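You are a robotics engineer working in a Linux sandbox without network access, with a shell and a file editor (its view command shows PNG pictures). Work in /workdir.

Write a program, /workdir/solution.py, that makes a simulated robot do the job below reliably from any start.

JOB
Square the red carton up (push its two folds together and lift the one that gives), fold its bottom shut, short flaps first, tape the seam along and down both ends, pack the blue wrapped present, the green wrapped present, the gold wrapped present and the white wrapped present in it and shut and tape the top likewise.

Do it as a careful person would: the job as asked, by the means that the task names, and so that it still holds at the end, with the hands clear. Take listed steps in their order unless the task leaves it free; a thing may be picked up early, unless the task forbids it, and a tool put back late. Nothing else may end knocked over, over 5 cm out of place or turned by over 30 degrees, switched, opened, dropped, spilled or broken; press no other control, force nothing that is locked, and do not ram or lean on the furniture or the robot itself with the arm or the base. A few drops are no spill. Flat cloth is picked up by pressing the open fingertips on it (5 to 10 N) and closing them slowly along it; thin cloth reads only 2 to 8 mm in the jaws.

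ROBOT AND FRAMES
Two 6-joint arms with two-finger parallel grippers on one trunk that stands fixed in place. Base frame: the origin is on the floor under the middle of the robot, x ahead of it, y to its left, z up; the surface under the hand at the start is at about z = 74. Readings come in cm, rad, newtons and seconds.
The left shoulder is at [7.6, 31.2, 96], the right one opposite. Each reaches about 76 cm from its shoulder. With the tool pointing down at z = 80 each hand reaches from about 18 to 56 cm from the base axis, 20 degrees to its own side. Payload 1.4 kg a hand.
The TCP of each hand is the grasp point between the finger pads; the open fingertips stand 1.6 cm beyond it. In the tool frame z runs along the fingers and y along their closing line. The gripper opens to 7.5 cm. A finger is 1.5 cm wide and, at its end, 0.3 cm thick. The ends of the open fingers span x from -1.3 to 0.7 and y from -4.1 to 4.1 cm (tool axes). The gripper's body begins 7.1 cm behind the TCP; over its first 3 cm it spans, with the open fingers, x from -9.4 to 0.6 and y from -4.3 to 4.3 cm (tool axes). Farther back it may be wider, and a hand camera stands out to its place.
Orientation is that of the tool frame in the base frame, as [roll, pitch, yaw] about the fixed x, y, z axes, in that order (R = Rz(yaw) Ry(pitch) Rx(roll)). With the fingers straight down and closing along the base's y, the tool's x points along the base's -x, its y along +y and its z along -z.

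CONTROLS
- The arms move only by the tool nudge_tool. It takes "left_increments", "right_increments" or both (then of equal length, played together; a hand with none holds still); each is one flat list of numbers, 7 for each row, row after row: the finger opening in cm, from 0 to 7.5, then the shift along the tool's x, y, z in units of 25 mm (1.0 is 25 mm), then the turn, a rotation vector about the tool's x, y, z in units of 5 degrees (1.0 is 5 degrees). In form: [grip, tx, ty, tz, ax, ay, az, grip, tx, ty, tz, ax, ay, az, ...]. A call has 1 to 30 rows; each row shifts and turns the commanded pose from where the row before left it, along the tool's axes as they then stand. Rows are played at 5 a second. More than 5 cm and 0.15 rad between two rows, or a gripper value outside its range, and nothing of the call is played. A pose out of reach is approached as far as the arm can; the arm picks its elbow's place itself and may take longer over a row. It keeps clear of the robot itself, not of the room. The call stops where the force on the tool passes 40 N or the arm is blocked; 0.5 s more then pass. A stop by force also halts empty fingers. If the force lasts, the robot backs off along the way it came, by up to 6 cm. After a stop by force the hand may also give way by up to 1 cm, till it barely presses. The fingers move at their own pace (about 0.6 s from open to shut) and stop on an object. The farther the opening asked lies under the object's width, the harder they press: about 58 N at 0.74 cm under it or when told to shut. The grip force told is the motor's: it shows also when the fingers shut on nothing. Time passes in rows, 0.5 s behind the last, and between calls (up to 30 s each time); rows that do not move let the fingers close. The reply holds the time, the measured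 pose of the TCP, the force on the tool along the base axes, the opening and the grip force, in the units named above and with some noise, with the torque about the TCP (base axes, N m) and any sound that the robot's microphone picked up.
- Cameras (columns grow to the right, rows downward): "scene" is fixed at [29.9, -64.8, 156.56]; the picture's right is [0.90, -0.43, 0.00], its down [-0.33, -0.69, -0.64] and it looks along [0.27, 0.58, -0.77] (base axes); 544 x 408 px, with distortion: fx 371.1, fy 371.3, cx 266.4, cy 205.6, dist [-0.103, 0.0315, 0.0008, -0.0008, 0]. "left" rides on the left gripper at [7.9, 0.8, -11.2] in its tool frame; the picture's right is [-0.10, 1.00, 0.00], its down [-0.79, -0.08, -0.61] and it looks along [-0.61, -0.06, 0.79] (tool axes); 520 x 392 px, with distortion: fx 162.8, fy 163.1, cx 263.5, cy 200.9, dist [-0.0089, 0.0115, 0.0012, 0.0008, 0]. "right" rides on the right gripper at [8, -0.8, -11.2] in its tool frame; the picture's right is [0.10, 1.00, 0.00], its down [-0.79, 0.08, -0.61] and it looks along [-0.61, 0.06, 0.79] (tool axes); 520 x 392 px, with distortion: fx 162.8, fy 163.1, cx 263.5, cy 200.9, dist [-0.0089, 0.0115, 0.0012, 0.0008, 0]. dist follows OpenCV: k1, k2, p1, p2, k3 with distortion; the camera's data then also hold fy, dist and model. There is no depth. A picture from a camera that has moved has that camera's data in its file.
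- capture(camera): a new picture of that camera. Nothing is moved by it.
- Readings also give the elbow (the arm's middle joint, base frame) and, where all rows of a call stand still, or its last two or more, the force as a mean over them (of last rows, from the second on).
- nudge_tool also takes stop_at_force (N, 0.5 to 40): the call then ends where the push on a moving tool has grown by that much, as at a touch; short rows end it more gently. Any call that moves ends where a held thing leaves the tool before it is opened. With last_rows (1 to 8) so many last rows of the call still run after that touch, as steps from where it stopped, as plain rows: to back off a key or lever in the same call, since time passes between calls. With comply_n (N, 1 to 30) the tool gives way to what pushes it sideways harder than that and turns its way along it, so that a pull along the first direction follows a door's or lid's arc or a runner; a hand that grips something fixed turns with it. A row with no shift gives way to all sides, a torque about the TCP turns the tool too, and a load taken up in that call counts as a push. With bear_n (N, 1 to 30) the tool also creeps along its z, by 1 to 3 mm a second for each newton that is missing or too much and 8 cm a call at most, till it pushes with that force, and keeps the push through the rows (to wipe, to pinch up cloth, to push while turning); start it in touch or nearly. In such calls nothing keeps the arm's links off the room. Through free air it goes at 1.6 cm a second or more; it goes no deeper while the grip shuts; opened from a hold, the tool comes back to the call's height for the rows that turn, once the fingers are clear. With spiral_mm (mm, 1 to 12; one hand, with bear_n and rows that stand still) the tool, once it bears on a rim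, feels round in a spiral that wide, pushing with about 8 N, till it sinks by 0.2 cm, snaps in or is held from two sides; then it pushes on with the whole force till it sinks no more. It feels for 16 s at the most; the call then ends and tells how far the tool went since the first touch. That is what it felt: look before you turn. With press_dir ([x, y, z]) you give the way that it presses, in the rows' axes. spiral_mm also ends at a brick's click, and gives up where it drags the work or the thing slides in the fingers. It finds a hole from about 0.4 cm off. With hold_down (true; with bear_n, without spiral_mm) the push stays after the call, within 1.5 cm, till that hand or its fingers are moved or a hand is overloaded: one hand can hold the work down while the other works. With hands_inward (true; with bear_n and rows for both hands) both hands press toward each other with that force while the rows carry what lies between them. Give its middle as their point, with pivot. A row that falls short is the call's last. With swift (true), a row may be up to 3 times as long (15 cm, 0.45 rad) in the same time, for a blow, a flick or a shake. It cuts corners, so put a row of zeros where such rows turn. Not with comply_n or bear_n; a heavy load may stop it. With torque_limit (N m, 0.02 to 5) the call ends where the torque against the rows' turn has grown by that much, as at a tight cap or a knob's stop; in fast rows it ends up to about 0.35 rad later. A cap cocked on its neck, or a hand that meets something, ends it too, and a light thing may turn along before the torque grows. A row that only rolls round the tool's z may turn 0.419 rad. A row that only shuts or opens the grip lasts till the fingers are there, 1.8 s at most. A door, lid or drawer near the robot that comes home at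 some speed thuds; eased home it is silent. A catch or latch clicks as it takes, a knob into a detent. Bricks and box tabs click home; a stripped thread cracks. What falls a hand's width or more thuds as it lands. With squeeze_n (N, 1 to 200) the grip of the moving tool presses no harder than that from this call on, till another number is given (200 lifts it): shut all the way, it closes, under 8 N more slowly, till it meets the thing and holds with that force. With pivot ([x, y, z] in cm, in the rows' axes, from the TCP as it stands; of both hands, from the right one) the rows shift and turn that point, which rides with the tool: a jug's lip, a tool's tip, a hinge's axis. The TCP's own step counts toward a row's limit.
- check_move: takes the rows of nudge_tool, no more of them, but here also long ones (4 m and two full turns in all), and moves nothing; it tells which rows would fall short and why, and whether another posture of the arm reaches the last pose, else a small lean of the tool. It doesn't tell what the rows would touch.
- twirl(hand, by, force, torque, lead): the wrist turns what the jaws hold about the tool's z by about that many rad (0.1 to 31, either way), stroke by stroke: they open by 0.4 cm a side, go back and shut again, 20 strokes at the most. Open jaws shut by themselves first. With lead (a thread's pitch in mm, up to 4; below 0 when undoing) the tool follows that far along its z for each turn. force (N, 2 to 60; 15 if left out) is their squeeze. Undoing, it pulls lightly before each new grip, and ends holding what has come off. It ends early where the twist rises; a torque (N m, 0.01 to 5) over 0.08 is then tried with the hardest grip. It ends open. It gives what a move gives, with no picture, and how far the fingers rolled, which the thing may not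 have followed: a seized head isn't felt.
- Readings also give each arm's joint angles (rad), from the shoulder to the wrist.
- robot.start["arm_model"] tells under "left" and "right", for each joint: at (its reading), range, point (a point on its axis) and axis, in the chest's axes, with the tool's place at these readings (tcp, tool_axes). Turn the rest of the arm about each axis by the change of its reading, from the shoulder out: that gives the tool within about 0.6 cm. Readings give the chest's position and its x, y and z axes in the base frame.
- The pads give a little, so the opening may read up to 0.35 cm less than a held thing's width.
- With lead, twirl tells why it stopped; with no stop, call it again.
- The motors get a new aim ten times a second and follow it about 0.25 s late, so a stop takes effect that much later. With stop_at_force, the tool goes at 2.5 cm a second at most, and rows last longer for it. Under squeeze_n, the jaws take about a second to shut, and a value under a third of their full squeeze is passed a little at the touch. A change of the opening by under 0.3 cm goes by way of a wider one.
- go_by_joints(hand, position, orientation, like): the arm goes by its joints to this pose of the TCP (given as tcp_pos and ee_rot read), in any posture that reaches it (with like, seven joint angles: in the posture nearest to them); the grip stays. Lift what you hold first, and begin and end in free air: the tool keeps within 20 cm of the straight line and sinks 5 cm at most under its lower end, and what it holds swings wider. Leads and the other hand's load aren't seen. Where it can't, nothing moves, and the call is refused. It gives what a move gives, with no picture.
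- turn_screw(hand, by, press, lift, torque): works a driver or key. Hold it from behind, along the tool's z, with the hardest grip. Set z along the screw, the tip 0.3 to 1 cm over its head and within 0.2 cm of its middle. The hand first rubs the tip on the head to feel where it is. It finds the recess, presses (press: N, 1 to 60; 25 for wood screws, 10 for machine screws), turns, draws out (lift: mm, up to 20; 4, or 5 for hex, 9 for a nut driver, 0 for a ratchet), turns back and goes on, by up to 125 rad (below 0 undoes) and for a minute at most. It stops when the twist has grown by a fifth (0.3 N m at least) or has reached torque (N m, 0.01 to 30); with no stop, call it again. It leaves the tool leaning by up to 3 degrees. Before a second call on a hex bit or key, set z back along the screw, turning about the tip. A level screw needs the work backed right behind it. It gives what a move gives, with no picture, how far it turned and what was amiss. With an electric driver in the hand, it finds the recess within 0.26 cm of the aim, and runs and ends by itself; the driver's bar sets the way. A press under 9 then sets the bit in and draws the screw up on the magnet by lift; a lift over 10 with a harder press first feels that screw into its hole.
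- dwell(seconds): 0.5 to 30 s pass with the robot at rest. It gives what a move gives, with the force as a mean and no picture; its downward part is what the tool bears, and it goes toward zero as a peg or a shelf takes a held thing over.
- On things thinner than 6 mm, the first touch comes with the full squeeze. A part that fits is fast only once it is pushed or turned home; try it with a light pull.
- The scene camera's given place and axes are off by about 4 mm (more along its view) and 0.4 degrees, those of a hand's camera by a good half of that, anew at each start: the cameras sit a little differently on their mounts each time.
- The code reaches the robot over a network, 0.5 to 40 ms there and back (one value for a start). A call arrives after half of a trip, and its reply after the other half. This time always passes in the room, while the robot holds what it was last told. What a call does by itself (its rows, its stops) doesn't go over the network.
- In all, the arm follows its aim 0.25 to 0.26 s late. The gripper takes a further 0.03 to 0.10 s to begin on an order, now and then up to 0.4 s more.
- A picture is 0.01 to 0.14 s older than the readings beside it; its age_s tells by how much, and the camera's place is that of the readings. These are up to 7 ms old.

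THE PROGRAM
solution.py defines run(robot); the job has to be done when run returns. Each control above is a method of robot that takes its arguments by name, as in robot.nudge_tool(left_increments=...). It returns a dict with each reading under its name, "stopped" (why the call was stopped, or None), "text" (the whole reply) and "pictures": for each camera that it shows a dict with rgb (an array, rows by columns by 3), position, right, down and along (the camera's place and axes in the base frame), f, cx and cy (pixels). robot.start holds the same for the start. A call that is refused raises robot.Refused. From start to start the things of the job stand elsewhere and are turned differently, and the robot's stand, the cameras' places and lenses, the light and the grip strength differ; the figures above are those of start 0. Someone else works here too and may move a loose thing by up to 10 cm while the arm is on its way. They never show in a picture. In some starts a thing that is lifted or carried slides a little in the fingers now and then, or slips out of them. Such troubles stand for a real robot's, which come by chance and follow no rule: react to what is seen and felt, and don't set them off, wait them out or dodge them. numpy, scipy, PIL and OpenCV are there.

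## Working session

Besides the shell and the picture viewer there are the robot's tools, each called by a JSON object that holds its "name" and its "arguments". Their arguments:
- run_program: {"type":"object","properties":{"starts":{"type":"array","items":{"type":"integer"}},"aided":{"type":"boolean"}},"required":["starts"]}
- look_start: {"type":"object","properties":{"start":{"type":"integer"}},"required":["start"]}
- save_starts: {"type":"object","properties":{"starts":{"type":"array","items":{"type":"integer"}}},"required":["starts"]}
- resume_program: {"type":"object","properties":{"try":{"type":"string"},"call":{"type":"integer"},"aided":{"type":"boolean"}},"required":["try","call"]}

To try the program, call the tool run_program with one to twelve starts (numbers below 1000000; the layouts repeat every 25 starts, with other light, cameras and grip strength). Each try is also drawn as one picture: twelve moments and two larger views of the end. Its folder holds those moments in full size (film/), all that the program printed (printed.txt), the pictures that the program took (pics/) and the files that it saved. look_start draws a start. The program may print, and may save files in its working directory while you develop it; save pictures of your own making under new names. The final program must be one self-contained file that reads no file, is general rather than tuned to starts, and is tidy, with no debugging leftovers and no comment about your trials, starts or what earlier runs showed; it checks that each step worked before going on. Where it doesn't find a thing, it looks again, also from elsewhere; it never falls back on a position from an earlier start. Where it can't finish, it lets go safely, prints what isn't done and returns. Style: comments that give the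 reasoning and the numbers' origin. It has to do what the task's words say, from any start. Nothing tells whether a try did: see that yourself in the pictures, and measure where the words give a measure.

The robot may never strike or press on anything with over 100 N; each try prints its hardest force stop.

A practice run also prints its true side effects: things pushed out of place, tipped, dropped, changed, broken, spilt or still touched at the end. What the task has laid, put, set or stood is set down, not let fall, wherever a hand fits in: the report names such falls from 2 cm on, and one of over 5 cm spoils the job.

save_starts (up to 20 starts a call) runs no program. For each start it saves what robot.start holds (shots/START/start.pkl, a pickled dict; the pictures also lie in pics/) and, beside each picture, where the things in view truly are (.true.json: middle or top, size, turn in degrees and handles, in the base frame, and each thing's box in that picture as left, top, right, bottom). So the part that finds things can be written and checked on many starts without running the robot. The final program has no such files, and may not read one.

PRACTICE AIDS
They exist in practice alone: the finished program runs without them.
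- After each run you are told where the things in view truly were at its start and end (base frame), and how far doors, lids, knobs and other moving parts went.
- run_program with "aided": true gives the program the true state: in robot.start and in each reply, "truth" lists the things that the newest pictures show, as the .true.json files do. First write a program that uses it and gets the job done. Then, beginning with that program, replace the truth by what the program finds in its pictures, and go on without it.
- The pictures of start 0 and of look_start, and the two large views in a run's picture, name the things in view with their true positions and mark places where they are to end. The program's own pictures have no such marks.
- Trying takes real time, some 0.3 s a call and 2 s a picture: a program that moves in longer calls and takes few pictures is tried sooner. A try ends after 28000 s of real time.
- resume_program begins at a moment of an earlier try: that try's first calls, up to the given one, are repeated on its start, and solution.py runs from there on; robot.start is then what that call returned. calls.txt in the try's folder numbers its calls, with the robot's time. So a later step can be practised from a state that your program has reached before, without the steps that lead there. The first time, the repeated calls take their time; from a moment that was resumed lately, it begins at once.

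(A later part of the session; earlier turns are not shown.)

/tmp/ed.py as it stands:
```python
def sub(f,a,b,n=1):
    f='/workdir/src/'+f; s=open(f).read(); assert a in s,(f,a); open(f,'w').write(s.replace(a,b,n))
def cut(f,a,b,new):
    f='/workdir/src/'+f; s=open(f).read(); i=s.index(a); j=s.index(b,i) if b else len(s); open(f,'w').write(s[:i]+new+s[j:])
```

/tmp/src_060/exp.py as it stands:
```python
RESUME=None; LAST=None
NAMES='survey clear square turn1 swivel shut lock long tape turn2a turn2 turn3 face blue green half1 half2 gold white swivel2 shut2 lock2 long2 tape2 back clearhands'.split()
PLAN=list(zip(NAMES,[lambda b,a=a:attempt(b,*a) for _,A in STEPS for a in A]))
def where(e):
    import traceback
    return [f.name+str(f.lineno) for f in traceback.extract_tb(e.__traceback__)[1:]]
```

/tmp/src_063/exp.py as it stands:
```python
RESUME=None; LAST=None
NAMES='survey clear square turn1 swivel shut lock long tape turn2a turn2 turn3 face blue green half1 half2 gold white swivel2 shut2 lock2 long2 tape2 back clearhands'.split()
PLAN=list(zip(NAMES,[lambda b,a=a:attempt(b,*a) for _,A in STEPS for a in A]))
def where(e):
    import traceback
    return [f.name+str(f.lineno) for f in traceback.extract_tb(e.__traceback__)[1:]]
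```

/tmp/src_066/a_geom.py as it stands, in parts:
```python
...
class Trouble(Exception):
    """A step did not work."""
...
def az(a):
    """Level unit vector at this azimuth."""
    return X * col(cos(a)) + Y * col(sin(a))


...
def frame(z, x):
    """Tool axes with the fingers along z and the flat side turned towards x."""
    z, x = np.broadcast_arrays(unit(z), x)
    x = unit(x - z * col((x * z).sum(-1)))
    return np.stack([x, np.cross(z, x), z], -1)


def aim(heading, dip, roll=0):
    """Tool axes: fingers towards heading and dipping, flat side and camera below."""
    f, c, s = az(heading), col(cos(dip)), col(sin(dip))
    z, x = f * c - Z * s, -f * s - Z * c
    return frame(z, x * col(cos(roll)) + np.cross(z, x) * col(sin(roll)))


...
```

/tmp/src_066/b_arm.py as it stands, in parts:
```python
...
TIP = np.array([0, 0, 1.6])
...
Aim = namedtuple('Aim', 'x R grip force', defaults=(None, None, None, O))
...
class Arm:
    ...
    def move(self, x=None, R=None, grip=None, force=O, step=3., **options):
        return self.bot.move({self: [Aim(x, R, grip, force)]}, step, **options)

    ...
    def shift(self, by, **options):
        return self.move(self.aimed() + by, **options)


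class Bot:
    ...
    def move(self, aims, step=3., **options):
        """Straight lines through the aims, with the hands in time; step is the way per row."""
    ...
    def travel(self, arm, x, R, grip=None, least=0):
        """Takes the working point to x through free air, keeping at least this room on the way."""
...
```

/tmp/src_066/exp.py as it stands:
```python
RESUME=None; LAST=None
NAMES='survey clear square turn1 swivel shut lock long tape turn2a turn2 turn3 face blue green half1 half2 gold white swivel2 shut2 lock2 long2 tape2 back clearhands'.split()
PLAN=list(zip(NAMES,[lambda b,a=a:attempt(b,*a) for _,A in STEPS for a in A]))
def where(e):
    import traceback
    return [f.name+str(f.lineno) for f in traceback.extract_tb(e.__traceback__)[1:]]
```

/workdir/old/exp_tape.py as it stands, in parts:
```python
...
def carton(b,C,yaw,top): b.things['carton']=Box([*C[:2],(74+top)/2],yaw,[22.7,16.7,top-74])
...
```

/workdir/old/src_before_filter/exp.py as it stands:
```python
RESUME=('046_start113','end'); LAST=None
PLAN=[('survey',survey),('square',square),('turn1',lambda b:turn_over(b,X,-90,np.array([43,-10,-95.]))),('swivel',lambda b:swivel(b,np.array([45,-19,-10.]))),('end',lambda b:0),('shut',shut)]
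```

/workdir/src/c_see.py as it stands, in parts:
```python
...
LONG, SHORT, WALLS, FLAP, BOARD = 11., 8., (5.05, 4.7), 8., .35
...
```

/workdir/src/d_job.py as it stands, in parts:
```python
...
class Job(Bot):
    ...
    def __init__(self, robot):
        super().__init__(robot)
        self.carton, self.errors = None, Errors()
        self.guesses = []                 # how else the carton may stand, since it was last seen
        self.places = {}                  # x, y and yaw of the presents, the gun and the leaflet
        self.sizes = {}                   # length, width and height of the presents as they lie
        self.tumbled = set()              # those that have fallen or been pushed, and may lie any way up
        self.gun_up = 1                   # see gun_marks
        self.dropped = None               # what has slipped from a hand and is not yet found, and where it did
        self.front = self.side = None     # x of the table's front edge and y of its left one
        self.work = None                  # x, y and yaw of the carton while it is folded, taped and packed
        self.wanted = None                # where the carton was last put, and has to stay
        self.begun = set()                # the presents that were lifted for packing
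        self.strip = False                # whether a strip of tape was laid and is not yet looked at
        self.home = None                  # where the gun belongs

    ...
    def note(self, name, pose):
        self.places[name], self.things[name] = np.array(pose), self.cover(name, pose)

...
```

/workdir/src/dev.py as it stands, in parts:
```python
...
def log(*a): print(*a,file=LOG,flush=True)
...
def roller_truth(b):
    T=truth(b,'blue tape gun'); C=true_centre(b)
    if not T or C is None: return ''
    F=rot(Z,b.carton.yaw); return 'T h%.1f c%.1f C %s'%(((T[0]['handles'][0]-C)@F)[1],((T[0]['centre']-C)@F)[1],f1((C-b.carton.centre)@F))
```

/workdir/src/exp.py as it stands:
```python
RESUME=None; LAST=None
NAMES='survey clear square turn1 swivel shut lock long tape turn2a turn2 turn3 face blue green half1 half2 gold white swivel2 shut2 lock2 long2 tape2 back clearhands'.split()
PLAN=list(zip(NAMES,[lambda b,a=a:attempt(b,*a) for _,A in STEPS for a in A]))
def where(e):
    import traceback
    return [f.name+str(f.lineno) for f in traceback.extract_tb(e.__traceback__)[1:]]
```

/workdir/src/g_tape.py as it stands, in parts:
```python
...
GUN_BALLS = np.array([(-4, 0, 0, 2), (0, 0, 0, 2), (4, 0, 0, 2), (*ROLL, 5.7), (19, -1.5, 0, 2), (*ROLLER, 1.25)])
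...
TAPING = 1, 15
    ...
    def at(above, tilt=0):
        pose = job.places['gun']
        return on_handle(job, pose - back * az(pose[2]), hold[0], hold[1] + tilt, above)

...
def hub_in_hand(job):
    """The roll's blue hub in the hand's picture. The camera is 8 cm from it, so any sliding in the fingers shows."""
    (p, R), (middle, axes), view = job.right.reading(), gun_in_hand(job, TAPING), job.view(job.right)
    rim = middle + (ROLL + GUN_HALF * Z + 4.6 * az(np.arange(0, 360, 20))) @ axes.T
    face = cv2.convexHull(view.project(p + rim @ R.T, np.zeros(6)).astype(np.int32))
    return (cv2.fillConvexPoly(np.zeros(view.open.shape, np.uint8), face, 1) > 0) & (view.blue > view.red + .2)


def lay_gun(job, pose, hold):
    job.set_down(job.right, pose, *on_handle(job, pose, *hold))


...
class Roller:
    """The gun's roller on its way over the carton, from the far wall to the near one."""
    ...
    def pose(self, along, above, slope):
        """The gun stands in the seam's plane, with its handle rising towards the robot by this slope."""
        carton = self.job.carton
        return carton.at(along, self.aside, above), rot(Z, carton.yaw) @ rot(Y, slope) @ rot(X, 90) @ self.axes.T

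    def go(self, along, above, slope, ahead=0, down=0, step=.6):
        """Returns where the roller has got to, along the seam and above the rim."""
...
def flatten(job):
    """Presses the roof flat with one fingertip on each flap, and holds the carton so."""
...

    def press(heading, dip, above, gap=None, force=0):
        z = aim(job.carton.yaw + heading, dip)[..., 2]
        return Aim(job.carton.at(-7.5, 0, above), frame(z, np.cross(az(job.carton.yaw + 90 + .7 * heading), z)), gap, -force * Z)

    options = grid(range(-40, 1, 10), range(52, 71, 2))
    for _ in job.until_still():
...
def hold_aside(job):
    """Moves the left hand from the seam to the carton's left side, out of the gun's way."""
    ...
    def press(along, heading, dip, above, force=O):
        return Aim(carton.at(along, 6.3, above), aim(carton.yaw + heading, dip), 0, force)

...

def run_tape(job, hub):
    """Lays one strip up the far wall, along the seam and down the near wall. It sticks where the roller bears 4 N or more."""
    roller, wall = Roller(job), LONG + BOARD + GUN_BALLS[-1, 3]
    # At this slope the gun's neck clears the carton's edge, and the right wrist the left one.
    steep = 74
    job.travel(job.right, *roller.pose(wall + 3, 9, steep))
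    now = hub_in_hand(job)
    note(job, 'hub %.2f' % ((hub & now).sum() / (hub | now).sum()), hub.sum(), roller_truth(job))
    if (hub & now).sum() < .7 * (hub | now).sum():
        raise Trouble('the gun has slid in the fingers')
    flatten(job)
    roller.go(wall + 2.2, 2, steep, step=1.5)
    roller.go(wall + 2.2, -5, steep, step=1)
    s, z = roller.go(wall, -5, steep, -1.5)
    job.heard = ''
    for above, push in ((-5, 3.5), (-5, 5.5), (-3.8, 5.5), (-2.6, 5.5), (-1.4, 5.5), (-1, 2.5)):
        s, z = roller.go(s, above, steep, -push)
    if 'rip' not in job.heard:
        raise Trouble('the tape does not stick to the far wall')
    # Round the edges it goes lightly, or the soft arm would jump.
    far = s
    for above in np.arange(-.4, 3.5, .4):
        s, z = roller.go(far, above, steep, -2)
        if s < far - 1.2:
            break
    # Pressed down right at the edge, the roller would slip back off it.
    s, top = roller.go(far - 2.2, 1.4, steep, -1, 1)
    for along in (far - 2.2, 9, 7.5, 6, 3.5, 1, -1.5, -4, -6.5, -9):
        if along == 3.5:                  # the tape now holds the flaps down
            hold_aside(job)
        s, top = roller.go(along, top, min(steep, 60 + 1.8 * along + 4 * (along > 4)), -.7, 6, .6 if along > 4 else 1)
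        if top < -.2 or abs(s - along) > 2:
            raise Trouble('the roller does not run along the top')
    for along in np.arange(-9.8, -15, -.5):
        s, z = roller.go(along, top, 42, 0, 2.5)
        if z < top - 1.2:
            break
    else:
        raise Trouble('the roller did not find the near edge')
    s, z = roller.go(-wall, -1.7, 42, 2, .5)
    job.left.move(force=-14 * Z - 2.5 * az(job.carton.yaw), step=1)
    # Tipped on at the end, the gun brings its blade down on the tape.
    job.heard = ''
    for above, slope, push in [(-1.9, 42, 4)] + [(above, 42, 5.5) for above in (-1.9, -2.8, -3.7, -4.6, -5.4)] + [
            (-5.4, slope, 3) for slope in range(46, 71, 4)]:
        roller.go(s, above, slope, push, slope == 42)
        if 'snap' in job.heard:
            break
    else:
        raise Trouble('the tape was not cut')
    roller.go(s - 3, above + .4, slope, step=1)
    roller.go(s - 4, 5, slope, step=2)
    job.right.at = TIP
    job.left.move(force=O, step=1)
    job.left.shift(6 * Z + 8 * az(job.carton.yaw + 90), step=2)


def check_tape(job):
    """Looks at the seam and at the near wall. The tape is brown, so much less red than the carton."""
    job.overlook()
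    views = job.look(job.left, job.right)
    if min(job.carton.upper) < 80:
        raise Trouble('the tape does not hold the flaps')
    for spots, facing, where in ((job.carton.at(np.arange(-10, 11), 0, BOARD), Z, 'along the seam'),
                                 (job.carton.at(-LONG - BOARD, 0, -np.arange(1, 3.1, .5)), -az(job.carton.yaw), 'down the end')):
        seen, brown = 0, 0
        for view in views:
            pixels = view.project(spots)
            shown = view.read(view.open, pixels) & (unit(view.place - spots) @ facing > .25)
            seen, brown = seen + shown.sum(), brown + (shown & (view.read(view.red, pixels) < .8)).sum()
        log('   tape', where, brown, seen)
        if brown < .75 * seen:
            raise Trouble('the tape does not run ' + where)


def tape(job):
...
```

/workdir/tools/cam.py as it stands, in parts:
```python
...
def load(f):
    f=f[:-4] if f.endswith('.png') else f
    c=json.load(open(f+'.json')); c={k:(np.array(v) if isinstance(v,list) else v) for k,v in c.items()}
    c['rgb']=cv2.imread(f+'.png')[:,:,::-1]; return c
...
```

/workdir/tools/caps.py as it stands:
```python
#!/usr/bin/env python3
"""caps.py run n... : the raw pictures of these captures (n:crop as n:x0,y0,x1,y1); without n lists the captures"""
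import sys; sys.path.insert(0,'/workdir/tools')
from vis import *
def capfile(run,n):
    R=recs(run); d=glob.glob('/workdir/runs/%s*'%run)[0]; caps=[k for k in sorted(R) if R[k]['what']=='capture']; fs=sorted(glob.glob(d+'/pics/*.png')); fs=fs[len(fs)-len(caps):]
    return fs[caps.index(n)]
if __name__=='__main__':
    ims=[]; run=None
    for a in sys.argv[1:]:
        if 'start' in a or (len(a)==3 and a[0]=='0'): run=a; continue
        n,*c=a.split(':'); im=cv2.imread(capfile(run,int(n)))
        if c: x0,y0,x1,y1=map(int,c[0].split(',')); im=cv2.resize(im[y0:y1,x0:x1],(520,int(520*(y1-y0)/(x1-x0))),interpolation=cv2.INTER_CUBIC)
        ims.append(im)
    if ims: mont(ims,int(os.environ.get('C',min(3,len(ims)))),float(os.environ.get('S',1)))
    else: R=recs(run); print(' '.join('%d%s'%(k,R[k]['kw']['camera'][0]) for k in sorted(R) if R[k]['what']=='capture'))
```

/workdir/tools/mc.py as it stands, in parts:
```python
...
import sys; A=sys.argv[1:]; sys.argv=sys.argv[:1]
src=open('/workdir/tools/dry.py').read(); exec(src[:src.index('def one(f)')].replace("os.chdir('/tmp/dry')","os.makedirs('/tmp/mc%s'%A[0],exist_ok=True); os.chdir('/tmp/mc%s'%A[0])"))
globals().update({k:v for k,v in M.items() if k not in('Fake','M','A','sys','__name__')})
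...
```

```bash
cd /workdir && cat > /tmp/e1.py <<'E'
import sys; sys.path.insert(0,'/workdir/tools')
from ed import *
cut('g_tape.py','def run_tape(job, hub):','def check_tape(job):','''def run_tape(job, hub):
    """Lays one strip up the far wall, along the seam and down the near wall. Tells whether it is in one piece.

    The tape sticks where the roller bears 4 N or more, and it snaps where the roller skips over 4 cm.
    """
    roller, radius = Roller(job), GUN_BALLS[-1, 3]
    wall = LONG + BOARD + radius
    # At this slope the gun's neck clears the carton's edge, and the right wrist the left one.
    steep = 74
    job.travel(job.right, *roller.pose(wall + 3, 9, steep))
    now = hub_in_hand(job)
    note(job, 'hub %.2f' % ((hub & now).sum() / (hub | now).sum()), hub.sum(), roller_truth(job))
    if (hub & now).sum() < .7 * (hub | now).sum():
        raise Trouble('the gun has slid in the fingers')
    flatten(job)
    roller.go(wall + 2.2, 2, steep, step=1.5)
    roller.go(wall + 2.2, -5, steep, step=1)
    job.heard = ''
    s, z = roller.go(wall, -5, steep, -1.5)
    for above, push in ((-5, 3.5), (-5, 5.5), (-3.8, 5.5), (-2.6, 5.5)):
        s, z = roller.go(s, above, steep, -push)
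    if 'rip' not in job.heard:
        raise Trouble('the tape does not stick to the far wall')
    job.heard = ''
    # Round the edges it goes lightly, or the soft arm would jump.
    for above, push in ((-1.4, 5.5), (-.4, 5.5), (-.5, 2.5)):
        s, z = roller.go(s, above, steep, -push)
    far = s
    for above in np.arange(0, 3.5, .4):
        s, z = roller.go(far, above, steep, -2)
        if s < far - radius:
            break
    # Pressed down right at the edge, the roller would slip back off it.
    s, top = roller.go(far - 2.2, 1.4, steep, 0, 1)
    for along in (far - 2.1, 9, 7.5, 6, 3.5, 1, -1.5, -4, -6.5, -8.5, far - 22):
        if along == 3.5:                  # the tape now holds the flaps down
            hold_aside(job)
        s, top = roller.go(along, top, np.clip(60 + 1.8 * along + 4 * (along > 4), 42, steep), -.7, 6, .6 if abs(along) > 4 else 1)
        if top < -.2 or abs(s - along) > 2:
            raise Trouble('the roller does not run along the top')
    for along in np.arange(along - .3, -15, -.5):
        s, z = roller.go(along, top, 42, 0, 2.5)
        if z < top - 1.2:
            break
    else:
        raise Trouble('the roller did not find the near edge')
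    rim = top - radius
    s, z = roller.go(-wall, rim - 1, 42, 2, .5)
    job.left.move(force=-14 * Z - 2.5 * az(job.carton.yaw), step=1)
    for depth, push in ((1.1, 4), (1.1, 5.5), (2, 5.5), (2.9, 5.5), (3.8, 5.5)):
        roller.go(s, rim - depth, 42, push, 1)
    whole, job.heard = 'snap' not in job.heard, ''
    # It goes on to just short of the wall's middle. Tipped on there, the gun brings its blade down on the tape.
    roller.go(s, rim - 4.6, 42, 5.5, 1)
    job.heard = ''
    for slope in range(46, 71, 4):
        roller.go(s, rim - 4.6, slope, 3)
        if 'snap' in job.heard:
            break
    roller.go(s - 3, rim - 4.2, slope, step=1)
    roller.go(s - 4, 5, slope, step=2)
    job.right.at = TIP
    job.left.move(force=O, step=1)
    job.left.shift(6 * Z + 8 * az(job.carton.yaw + 90), step=2)
    return whole


''')
sub('g_tape.py',"whole, job.heard = 'snap' not in job.heard, ''","whole = 'snap' not in job.heard")
sub('g_tape.py','''        run_tape(job, hub)
        job.strip = True
        lay_gun(job, job.places['gun'], TAPING)
    job.strip = False
''','''        job.strip = run_tape(job, hub)
        lay_gun(job, job.places['gun'], TAPING)
    if not job.strip:
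        raise Trouble('the tape broke')
    job.strip = False
''')
sub('g_tape.py','''    def press(heading, dip, above, gap=None, force=0):
        z = aim(job.carton.yaw + heading, dip)[..., 2]
        return Aim(job.carton.at(-7.5, 0, above), frame(z, np.cross(az(job.carton.yaw + 90 + .7 * heading), z)), gap, -force * Z)
''','''    def press(heading, dip, above, gap=None, force=0):
        """The push leans forwards, or the roller would tip the carton towards the robot."""
        z, down = aim(job.carton.yaw + heading, dip)[..., 2], az(job.carton.yaw) * (force > 12) / 8 - Z
        return Aim(job.carton.at(-7.5, 0, above), frame(z, np.cross(az(job.carton.yaw + 90 + .7 * heading), z)), gap, force * down)
''')
sub('d_job.py',"# whether a strip of tape was laid and is not yet looked at","# whether a whole strip of tape was laid and is not yet looked at")
E
python3 /tmp/e1.py; cat tools/ed.py; cat tools/dry_patch.py | head -120
```

```text
def sub(f,a,b,n=1):
    f='/workdir/src/'+f; s=open(f).read(); assert a in s,(f,a); open(f,'w').write(s.replace(a,b,n))
def cut(f,a,b,new):
    f='/workdir/src/'+f; s=open(f).read(); i=s.index(a); j=s.index(b,i) if b else len(s); open(f,'w').write(s[:i]+new+s[j:])
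_route=Bot.route
def why(s,arm,q,gap):
    c,r=arm.balls(q,gap); out=[('table',c[:,2]-s.table-r)]+[(k,b.distance(c)-r) for k,bs in {**s.things,'stand':STAND}.items() for b in bs]
    o=s.other(arm); out+=[('arm%d'%i,norm(c-a)-b-r) for i,(a,b) in enumerate(zip(*o.balls(o.joints(),o.grip)))]
    k,d=min(out,key=lambda x:x[1].min()); return '%s/ball%d %.1f'%(k,d.argmin(),d.min())
def route(s,arm,goal,gap,least):
    try: return _route(s,arm,goal,gap,least)
    except Trouble: log('DRY route',[why(s,arm,mix(arm.joints(),goal,t),gap) for t in (0,.2,.4,.6,.7,.8,.9,1)]); raise
Bot.route=route
_choose=Bot.choose
def choose(s,arm,options,poses,gap,ignore=(),cost=0,room=2.):
    sc=s.rate(arm,poses(*options.T),gap,ignore,room); k=np.argmax(sc-cost)
    if sc[k]<.4:
        T=s.things; s.things={a:b for a,b in T.items() if a not in ignore}
        log('DRY why',*['[m%.2f %s]'%(m,why(s,arm,q,gap)) for q,m in [arm.angles(x-R@arm.at,R) for x,R,*_ in poses(*options[k])]]); s.things=T
    return _choose(s,arm,options,poses,gap,ignore,cost,room)
Bot.choose=choose
_spy=lambda s,name,arm: setattr(arm,'dry_gap',2.1 if name=='gun' else s.sizes[name][1])
Job.spy=_spy
_go=Roller.go
def go(s,along,above,slope,*a,**k):
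    x,z=_go(s,along,above,slope,*a,**k); s.job.heard='snap' if 49<slope<73 and above<0 else 'rip'
    return (x-1.5 if above>1 and x>12 and slope==74 else x),(z-1.5 if along<-11 and z>0 else z)
Roller.go=go
_amove=Arm.move
def amove(a,x=None,R=None,grip=None,force=O,step=3.,**k):
    f=sys._getframe(1)
    if f.f_code.co_name=='pull_in' and force is not O:
        job,name=a.bot,f.f_locals['name']; d=unit(x-a.aimed()); p=job.places[name].copy(); S=job.sizes[name]; c=a.aimed()+1.6*d
        job.count.append('P')
        if S[2]>6:
            flat=abs(az(p[2])@d)>.7; e=az(p[2]+90*(not flat)); e=e*np.sign(e@d); L,W,H=PRESENTS[name][0]
            job.sizes[name]=np.array([L,W,H] if flat else [L,H,W]); p=np.r_[p[:2]+e[:2]*(L/2+2),azimuth(e)]
        else:
            c2=(S[0]**2+S[1]**2)/12; r=np.r_[c[:2]-p[:2],0]
            for _ in range(9):
                t=np.cross(Z,r)[:2]; F=np.linalg.solve(np.eye(2)+np.outer(t,t)/c2,d[:2]*.5); w=np.degrees(t@F/c2)
                new=p+np.r_[F,w]
                if min(footprint_room(job,new[None],S[:2]/2,(name,))[0],.1+min(job.things['carton'][0].distance(job.cover(name,new)[0].corners())))<0: break
                p=new; r=rot(Z,w)@r
        job.note(name,p)
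    return _amove(a,x,R,grip,force,step,**k)
Arm.move=amove
Job.count=[]
def attempt(job,action,*a):
    if job.gun_up<0: flip_gun(job)
    return action(job,*a)
def check_tape(job): job.overlook()
def seen_inside(job,name): job.travel(job.right, *in_carton(job, SIDES[name], 56, 2, 2.5, FLAP + 6)); return True
_release=Job.release
def release(s,arm,gap): _release(s,arm,gap); arm.dry_gap=0
Job.release=release
def hub_in_hand(job): return np.ones(3,bool)
```

```bash
cd /workdir && for r in 066_start132 066_start131 066_start130 063_start122; do python3 - <<E
import pickle
m=pickle.load(open('/workdir/runs/$r/marks.pkl','rb')); print('$r',{k:(v[0] if isinstance(v,tuple) else v.get('n') if isinstance(v,dict) else v) for k,v in m.items() if k in('tape','tape2')} if isinstance(m,dict) else type(m))
E
grep '^== tape' runs/$r/log.txt; done
```

```text
066_start132 {'tape': 148, 'tape2': 605}
== tape 148 t313
== tape2 605 t1149
066_start131 {'tape': 161, 'tape2': 545}
== tape 161 t316
== tape2 545 t998
066_start130 {'tape': 348}
== tape 348 t670
063_start122 {'tape': 147, 'tape2': 540}
== tape 147 t300
== tape2 540 t957
```

```bash
cd /workdir && tools/low.sh 100 101 102 103; sed -i "1s/.*/RESUME=('066_start132','tape'); LAST='tape'/" src/exp.py; cat src/[a-z]_*.py src/dev.py src/exp.py > solution.py
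```

```text
100 dry ok sim 845 cpu 22.6
101 dry ok sim 792 cpu 20.7
102 dry ok sim 766 cpu 20.2
103 dry ok sim 796 cpu 22.7

100: HOOK left 1.82; HOOK left 1.86; [blue>1.65] [green>1.70] [gold>1.67] [white>1.61]
101: [blue>1.69] [white>1.60] [gold>1.69]
102: [gold>1.68] [blue>1.18]
103: [blue>1.64] [gold>1.64] [white>1.65]
```

{"name": "resume_program", "arguments": {"try": "066_start132", "call": 148, "aided": true}}

```text
start 132: the program ran to its end; ended at 457 s after 95 calls; force stops 0; side effects: none; picture: runs/071_start132/film.png
truly, at the start (base frame, cm): red carton middle [34.7, -17.6, 74.2], turned -93.0 degrees; wrapped present middle [35.7, 4.8, 75.9], turned -113.0 degrees; red carton inside top [30.3, -17.4, 82.3], turned -93.0 degrees; wrapped present middle [34.6, 18.2, 76.0], turned 103.0 degrees; wrapped present middle [47.5, 6.3, 75.7], turned -84.0 degrees; wrapped present middle [52.3, 15.6, 76.0], turned 17.0 degrees; red carton back wall middle [33.8, -33.6, 75.1], turned to 178.0 degrees (shut 90.0, open 0.0); red carton back top flap middle [42.9, -34.1, 75.1], turned to 0.0 degrees (shut 90.0, open 0.0); red carton front top flap middle [43.8, -18.2, 74.2], turned to 0.0 degrees (shut 90.0, open 0.0); red carton left wall middle [34.9, -14.6, 74.8], turned to 2.0 degrees (shut 90.0, open 0.0); red carton back bottom flap middle [24.7, -33.0, 75.1], turned to 0.0 degrees (shut 90.0, open 0.0); red carton left top flap middle [43.6, -15.1, 74.8], turned to 0.0 degrees (shut 90.0, open 0.0); red carton front bottom flap middle [25.6, -17.1, 74.2], turned to 0.0 degrees (shut 90.0, open 0.0); red carton left bottom flap middle [26.2, -14.1, 74.8], turned to 0.0 degrees (shut 90.0, open 0.0); carton leaflet middle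 [68.0, -20.0, 87.3], turned -92.0 degrees; blue tape gun middle [53.9, -57.0, 76.9], turned -14.0 degrees
truly, at the end (base frame, cm): red carton middle [45.6, -6.4, 87.1], turned 144.0 degrees; wrapped present middle [35.2, 6.2, 75.9], turned 15.0 degrees; red carton inside top [40.8, -13.0, 91.6], turned 144.0 degrees; wrapped present middle [34.6, 18.2, 76.0], turned 103.0 degrees; wrapped present middle [47.5, 6.3, 75.7], turned -84.0 degrees; wrapped present middle [52.3, 15.6, 76.0], turned 17.0 degrees; red carton back bottom flap middle [38.5, -16.5, 92.2], turned to 90.2 degrees (shut 90.0, open 0.0); red carton back wall middle [36.1, -19.8, 87.1], turned to 89.3 degrees (shut 90.0, open 0.0); red carton right bottom flap middle [35.1, -8.9, 91.8], turned to 90.0 degrees (shut 90.0, open 0.0); red carton right wall middle [31.8, -6.6, 87.1], turned to 90.7 degrees (shut 90.0, open 0.0); red carton left bottom flap middle [46.6, -17.3, 91.8], turned to 90.0 degrees (shut 90.0, open 0.0); red carton front bottom flap middle [43.2, -9.7, 92.2], turned to 90.3 degrees (shut 90.0, open 0.0); red carton left wall middle [49.9, -19.7, 87.1], turned to 90.7 degrees (shut 90.0, open 0.0); red carton back top flap middle [36.2, -19.7, 78.0], turned to 1.6 degrees (shut 90.0, open 0.0); red carton right top flap middle [31.8, -6.5, 78.4], turned to 0.0 degrees (shut 90.0, open 0.0); blue tape gun middle [38.5, -59.2, 76.9], turned 19.0 degrees
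truly, parts that move: red carton back wall turns from 90 (shut) to 0 (open) degrees: 178 at the start, 45 to 178 on the way, 89.3 at the end; red carton back top flap turns from 90 (shut) to 0 (open) degrees: 0 at the start, -0.8 to 6.3 on the way, 1.6 at the end; red carton front top flap turns from 90 (shut) to 0 (open) degrees: 0 at the start, 0 to 8.1 on the way, 1.4 at the end; red carton left wall turns from 90 (shut) to 0 (open) degrees: 2 at the start, 2 to 135 on the way, 90.7 at the end; red carton back bottom flap turns from 90 (shut) to 0 (open) degrees: 0 at the start, 0 to 90.3 on the way, 90.2 at the end; red carton left top flap turns from 90 (shut) to 0 (open) degrees: 0 at the start, 0 to 0 on the way, -0 at the end; red carton front bottom flap turns from 90 (shut) to 0 (open) degrees: 0 at the start, -0.3 to 90.3 on the way, 90.3 at the end; red carton left bottom flap turns from 90 (shut) to 0 (open) degrees: 0 at the start, 0 to 123.7 on the way, 90 at the end
```

```bash
cd /workdir; cat > /tmp/tl.sh <<'E'
awk '/ hub /{f=1} f' runs/$1/log.txt | grep -v '^   pick' | awk '/!!/{h=$0; sub(/.*heard: /,"",h); next} {print $0, (h?"<"h:""); h=""}' | sed 's/ T h.* C / C /; s/ T .*//' | cut -c1-110
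E
bash /tmp/tl.sh 071_start132 | sed -n '5,80p'; python3 tools/caps.py 071_start132
```

```text
177 flatten -7.8,-0.3,2.2 0.4,-0.1,-6.5
178 flatten -8.0,0.0,0.6 0.2,-0.7,-13.0
179 flatten -8.0,0.2,0.5 1.9,-2.7,-17.3
181 see 40.7,-13.5,87.0/-35 r91 f90,90,90,90 q0.81 l 0.8,1.1,-1.0,3.3,1.2,-0.6
182 aim 14.8 2.0 g74 at 14.2,-0.2,1.6 F 0.3,0.2,-0.0 C -0.1,0.4,0.0 
183 aim 14.8 -5.0 g74 at 14.2,0.0,-4.9 F 0.5,1.2,-1.2 C -0.1,0.4,0.0 
184 aim 12.6 -5.0 g74 at 12.5,0.1,-5.0 F -1.3,-0.2,0.2 C -0.1,0.4,0.0 
185 aim 12.5 -5.0 g74 at 12.3,0.1,-5.0 F -3.4,0.2,0.0 C -0.1,0.4,0.0 
186 aim 12.3 -5.0 g74 at 12.1,-0.0,-5.1 F -5.4,0.0,-0.1 C -0.1,0.4,0.0 <rip']
187 aim 12.1 -3.8 g74 at 12.1,-0.1,-4.2 F -5.9,-1.1,1.3 C -0.1,0.4,0.0 
188 aim 12.1 -2.6 g74 at 12.1,-0.0,-3.2 F -6.0,-1.6,1.7 C -0.1,0.4,0.0 <rip']
189 aim 12.1 -1.4 g74 at 12.1,-0.0,-2.0 F -6.0,-1.7,1.9 C -0.1,0.4,0.0 
190 aim 12.1 -0.4 g74 at 12.1,-0.0,-1.0 F -5.9,-1.5,1.7 C -0.1,0.4,0.0 <rip']
191 aim 12.1 -0.5 g74 at 12.4,0.0,-0.8 F -3.0,-0.8,1.0 C -0.1,0.4,0.0 
192 aim 12.4 0.0 g74 at 12.3,0.0,-0.0 F -2.2,-0.0,0.2 C -0.1,0.4,0.0 
193 aim 12.4 0.4 g74 at 12.3,0.1,0.3 F -2.3,-0.4,0.4 C -0.1,0.4,0.0 
194 aim 12.4 0.8 g74 at 11.8,0.2,0.7 F -1.9,-0.5,0.2 C -0.1,0.4,0.0 
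195 aim 12.4 1.2 g74 at 11.8,0.1,1.0 F -2.0,-0.7,0.6 C -0.1,0.4,0.0 
196 aim 12.4 1.6 g74 at 11.6,0.0,1.3 F -1.9,-0.6,0.6 C -0.1,0.4,0.0 
197 aim 12.4 2.0 g74 at 10.7,0.1,1.7 F -1.2,-0.8,0.2 C -0.1,0.4,0.0 
198 aim 10.2 1.4 g74 at 9.9,0.0,1.7 F 0.2,0.0,-1.6 C -0.1,0.4,0.0 
199 aim 10.3 1.7 g74 at 9.3,-0.4,1.2 F -0.4,0.1,-5.8 C -0.1,0.4,0.0 <rip']
200 aim 9.0 1.2 g74 at 8.5,0.0,1.2 F -0.4,0.2,-6.3 C -0.1,0.4,0.0 <rip']
201 aim 7.5 1.2 g74 at 7.1,0.0,1.2 F -0.6,0.2,-6.3 C -0.1,0.4,0.0 <rip']
202 aim 6.0 1.2 g74 at 5.6,0.1,1.2 F -0.5,-0.1,-6.2 C -0.1,0.5,0.0 
207 aim 3.5 1.2 g66 at 3.0,0.1,1.2 F -0.3,0.1,-6.5 C -0.1,0.4,0.0 <rip']
208 aim 1.0 1.2 g62 at 0.6,0.1,1.3 F -0.4,-0.0,-6.4 C -0.1,0.4,0.0 <rip']
209 aim -1.5 1.3 g57 at -2.1,0.0,1.3 F -0.0,0.3,-6.6 C -0.1,0.4,0.0 <rip']
210 aim -4.0 1.3 g53 at -4.5,-0.0,1.3 F 0.3,1.2,-7.5 C -0.1,0.4,0.0 <rip']
211 aim -6.5 1.3 g48 at -7.0,-0.1,1.3 F 0.3,0.9,-6.9 C -0.1,0.4,0.0 <rip']
212 aim -8.5 1.3 g45 at -8.9,-0.0,1.2 F 0.7,1.4,-7.6 C -0.1,0.4,0.0 <rip']
213 aim -9.6 1.2 g43 at -10.1,-0.0,1.2 F 0.6,1.3,-7.0 C -0.1,0.4,0.0 <rip']
214 aim -9.9 1.2 g42 at -10.2,-0.1,1.3 F 1.1,1.1,-3.4 C -0.1,0.4,0.0 
215 aim -10.4 1.2 g42 at -10.5,-0.1,1.3 F 1.4,1.5,-4.2 C -0.1,0.4,0.0 
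216 aim -10.9 1.2 g42 at -11.0,-0.0,1.3 F 0.8,0.7,-3.8 C -0.1,0.4,0.0 
217 aim -11.4 1.2 g42 at -12.2,0.0,0.6 F 2.0,1.5,-3.6 C -0.1,0.4,0.0 
218 aim -11.9 1.2 g42 at -12.9,-0.1,-0.1 F 1.2,0.5,-1.5 C -0.1,0.4,0.0 
219 aim -12.6 -1.0 g42 at -12.6,-0.2,-1.0 F 4.1,2.7,-2.9 C -0.1,0.4,0.0 
221 aim -12.6 -1.1 g42 at -12.3,-0.2,-1.2 F 5.7,2.5,-2.9 C -0.1,0.4,0.0 
222 aim -12.6 -1.1 g42 at -12.2,-0.3,-1.3 F 7.1,2.6,-2.9 C -0.1,0.4,0.0 <rip']
223 aim -12.6 -2.0 g42 at -12.3,-0.0,-2.1 F 7.6,3.1,-3.6 C -0.1,0.4,0.0 <rip']
224 aim -12.6 -2.9 g42 at -12.3,0.1,-2.9 F 7.7,3.1,-3.8 C -0.1,0.4,0.0 
225 aim -12.6 -3.8 g42 at -12.3,0.1,-3.8 F 8.2,3.5,-4.4 C -0.1,0.4,0.0 <rip']
226 aim -12.6 -4.6 g42 at -12.3,0.1,-4.6 F 8.1,3.3,-4.2 C -0.1,0.4,0.0 
227 aim -12.6 -4.6 g46 at -12.4,0.4,-4.6 F 3.0,-0.1,-1.2 C -0.1,0.4,0.0 
228 aim -12.6 -4.6 g50 at -12.4,0.3,-4.5 F 2.9,0.1,-1.4 C -0.1,0.4,0.0 <snap']
229 aim -15.6 -4.2 g50 at -16.0,0.2,-4.4 F 0.2,-0.6,-0.4 C -0.1,0.4,0.1 
230 aim -16.6 5.0 g50 at -17.1,0.3,4.9 F -0.1,-1.4,-0.3 C -0.1,0.4,0.1 
243 see 40.9,-13.3,87.1/-36 r91 f90,90,90,90 q0.71 l -0.2,1.0,-0.7,2.9,3.4,-0.8 r 0.1,-0.4,0.1,-2.3,-0.9,2.1
   tape along the seam 56 56 
   tape down the end 5 5 
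== turn2a 243 t457 
150r 162r 167r 171r 173s 174l 180s 181l 241s 242l 243r
```

```bash
cd /workdir && sed -i '1s/.*/RESUME=None; LAST=None/' src/exp.py; grep -H RETRY runs/066_*/log.txt | cut -c6-220
```

```text
066_start124/log.txt:258 RETRY the gun has slipped from the hand ['tape1887', 'lay_gun1707', 'set_down988', 'travel409', 'play309'] T 40.9,-12.8,87.1/145 r92 bb90 fb90 lb90 rb90
066_start124/log.txt:288 RETRY the gun is not to be found ['track_down2245'] T 40.9,-12.8,87.1/145 r92 bb90 fb90 lb90
066_start124/log.txt:318 RETRY the gun is not to be found ['track_down2245'] T 40.9,-12.8,87.1/145 r92 bb90 fb90 lb90
066_start124/log.txt:348 RETRY the gun is not to be found ['track_down2245'] T 40.9,-12.8,87.1/145 r92 bb90 fb90 lb90
066_start124/log.txt:378 RETRY the gun is not to be found ['track_down2245'] T 40.9,-12.8,87.1/145 r92 bb90 fb90 lb90
066_start124/log.txt:408 RETRY the gun is not to be found ['track_down2245'] T 40.9,-12.8,87.1/145 r92 bb90 fb90 lb90
066_start124/log.txt:438 RETRY the gun is not to be found ['track_down2245'] T 40.9,-12.8,87.1/145 r92 bb90 fb90 lb90
066_start125/log.txt:629 RETRY the tape does not run down the end ['tape1888', 'check_tape1864'] T 42.8,-13.1,79.2/147 r- bt90 ft90 lt90 rt90
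066_start128/log.txt:18 RETRY the hand missed the blue present ['clear_table2156', 'move_present2141', 'take_present1974', 'grasp974'] T 50.8,-34.2,74.7/-70 r2 
066_start128/log.txt:198 RETRY the carton is not as expected ['tape1886', 'run_tape1802', 'flatten1758', 'look928'] T 40.8,-16.0,87.1/146 r90 bb52 fb53 lb87 rb88
066_start128/log.txt:520 RETRY the fingers slid down the flap ['fold_short_flaps1616', 'push_flaps1550', 'behind1506'] T 44.0,-15.4,79.2/147 r92 fb90 lb90 lt58 rt110
066_start128/log.txt:541 RETRY the fingers slid down the flap ['fold_short_flaps1616', 'push_flaps1550', 'behind1506'] T 43.3,-14.9,79.2/147 r92 lb90 lt83 rt112
066_start129/log.txt:142 RETRY the gun has slipped from the hand ['tape1882', 'turn_gun1877', 'lift_gun1684', 'shift279', 'move272', 'move335', 'play309'] T 42.1,-12.6,87.1/146 r90 bb53 fb55 lb88 rb88
066_start129/log.txt:275 RETRY the right hand cannot reach [ 37. -23.  85.] ['set_upright2276', 'turn_over1367', 'take_up961', 'travel397'] T 41.9,-10.6,85.4/81 r91 bb90 fb90 lb90
066_start129/log.txt:286 RETRY the right hand cannot reach [ 37. -23.  85.] ['set_upright2276', 'turn_over1367', 'take_up961', 'travel397'] T 41.9,-10.6,85.4/81 r91 bb90 lb90
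066_start129/log.txt:297 RETRY the right hand cannot reach [ 37. -23.  85.] ['set_upright2276', 'turn_over1367', 'take_up961', 'travel397'] T 41.9,-10.6,85.4/81 r91 bb90 lb90
066_start129/log.txt:308 RETRY the right hand cannot reach [ 37. -23.  85.] ['set_upright2276', 'turn_over1367', 'take_up961', 'travel397'] T 41.9,-10.6,85.4/81 r91 bb90 lb90
066_start129/log.txt:319 RETRY the right hand cannot reach [ 37. -23.  85.] ['set_upright2276', 'turn_over1367', 'take_up961', 'travel397'] T 41.9,-10.6,85.4/81 r91 bb90 lb90
066_start129/log.txt:330 RETRY the right hand cannot reach [ 37. -23.  85.] ['set_upright2276', 'turn_over1367', 'take_up961', 'travel397'] T 41.9,-10.6,85.4/81 r91 bb90 lb90
066_start129/log.txt:341 RETRY the right hand cannot reach [ 37. -23.  85.] ['set_upright2276', 'turn_over1367', 'take_up961', 'travel397'] T 41.9,-10.6,85.4/81 r91 bb90 lb90
066_start130/log.txt:25 RETRY the blue present has slipped from the hand ['clear_table2156', 'move_present2146', 'set_down988', 'travel409', 'play309'] T 53.0,-26.5,74.7/13 r2 
066_start130/log.txt:123 RETRY the carton did not stay square ['square1333'] T 39.0,-5.6,74.7/-93 r2 
066_start130/log.txt:148 RETRY the carton did not stay square ['square1333'] T 39.4,-5.1,74.7/- r2 
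066_start130/log.txt:215 RETRY the carton did not stay square ['square1333'] T 47.0,-20.0,74.7/-88 r2 
066_start130/log.txt:510 RETRY the blue present is not to be found ['pack2188', 'take_present1967', 'spy1052'] T 41.5,-16.2,79.2/13 r90 lb90
066_start130/log.txt:533 RETRY the blue present is not to be found ['pack2188', 'take_present1967', 'spy1052'] T 41.5,-16.2,79.2/13 r90 lb90
066_start130/log.txt:556 RETRY the blue present is not to be found ['pack2188', 'take_present1967', 'spy1052'] T 41.5,-16.2,79.2/13 r90 lb90
066_start130/log.txt:579 RETRY the blue present is not to be found ['pack2188', 'take_present1967', 'spy1052'] T 41.5,-16.2,79.2/13 r90 lb90
066_start130/log.txt:602 RETRY the blue present is not to be found ['pack2188', 'take_present1967', 'spy1052'] T 41.5,-16.2,79.2/13 r90 lb90
066_start130/log.txt:625 RETRY the blue present is not to be found ['pack2188', 'take_present1967', 'spy1052'] T 41.5,-16.2,79.2/13 r90 lb90
066_start130/log.txt:648 RETRY the blue present is not to be found ['pack2188', 'take_present1967', 'spy1052'] T 41.5,-16.2,79.2/13 r90 lb90
066_start131/log.txt:282 RETRY the carton did not turn ['tip2272', 'turn_over1387'] T 44.2,-12.1,87.1/169 r91 bb90 fb90 lb90 rb90
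066_start131/log.txt:627 RETRY the tape does not run down the end ['tape1888', 'check_tape1864'] T 44.2,-13.4,79.2/147 r91 bt90 ft90 lt90 rt90
066_start131/log.txt:644 RETRY the gun has slipped from the hand ['tape1886', 'run_tape1797', 'travel409', 'play309'] T 44.2,-13.4,79.2/147 r91 bt90 ft90 lt90 rt90
066_start132/log.txt:306 RETRY the carton is not where it was put ['pack2217', 'until_still1005'] T 41.4,-12.8,79.2/16 r91 bb90 fb90 rb90
066_start132/log.txt:417 RETRY the carton is not as expected ['pack2219', 'look928'] T 41.8,-12.9,79.2/-164 r91 bb90 fb90 lb90
066_start132/log.txt:441 RETRY the carton is not as expected ['pack2219', 'look928'] T 41.8,-12.9,79.2/-164 r91 bb90 fb90 lb90
066_start132/log.txt:466 RETRY the carton is not as expected ['pack2219', 'look928'] T 41.8,-12.9,79.2/-164 r91 bb90 fb90 lb90
066_start134/log.txt:192 RETRY the tape does not stick to the far wall ['tape1886', 'run_tape1810'] T 40.0,-13.2,87.1/146 r91 bb88 fb90 rb90
066_start134/log.txt:356 RETRY the carton is not as expected ['pack2219', 'look928'] T 41.4,-12.5,79.2/18 r91 bb90 fb90 lb90 rb90
066_start134/log.txt:493 RETRY the gold present has slipped from the hand ['pack2218', 'travel409', 'play309'] T 42.2,-13.0,79.2/-163 r- 
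066_start134/log.txt:640 RETRY the gun has slipped from the hand ['tape1885', 'lift_gun1684', 'shift279', 'move272', 'move335', 'play309'] 
```

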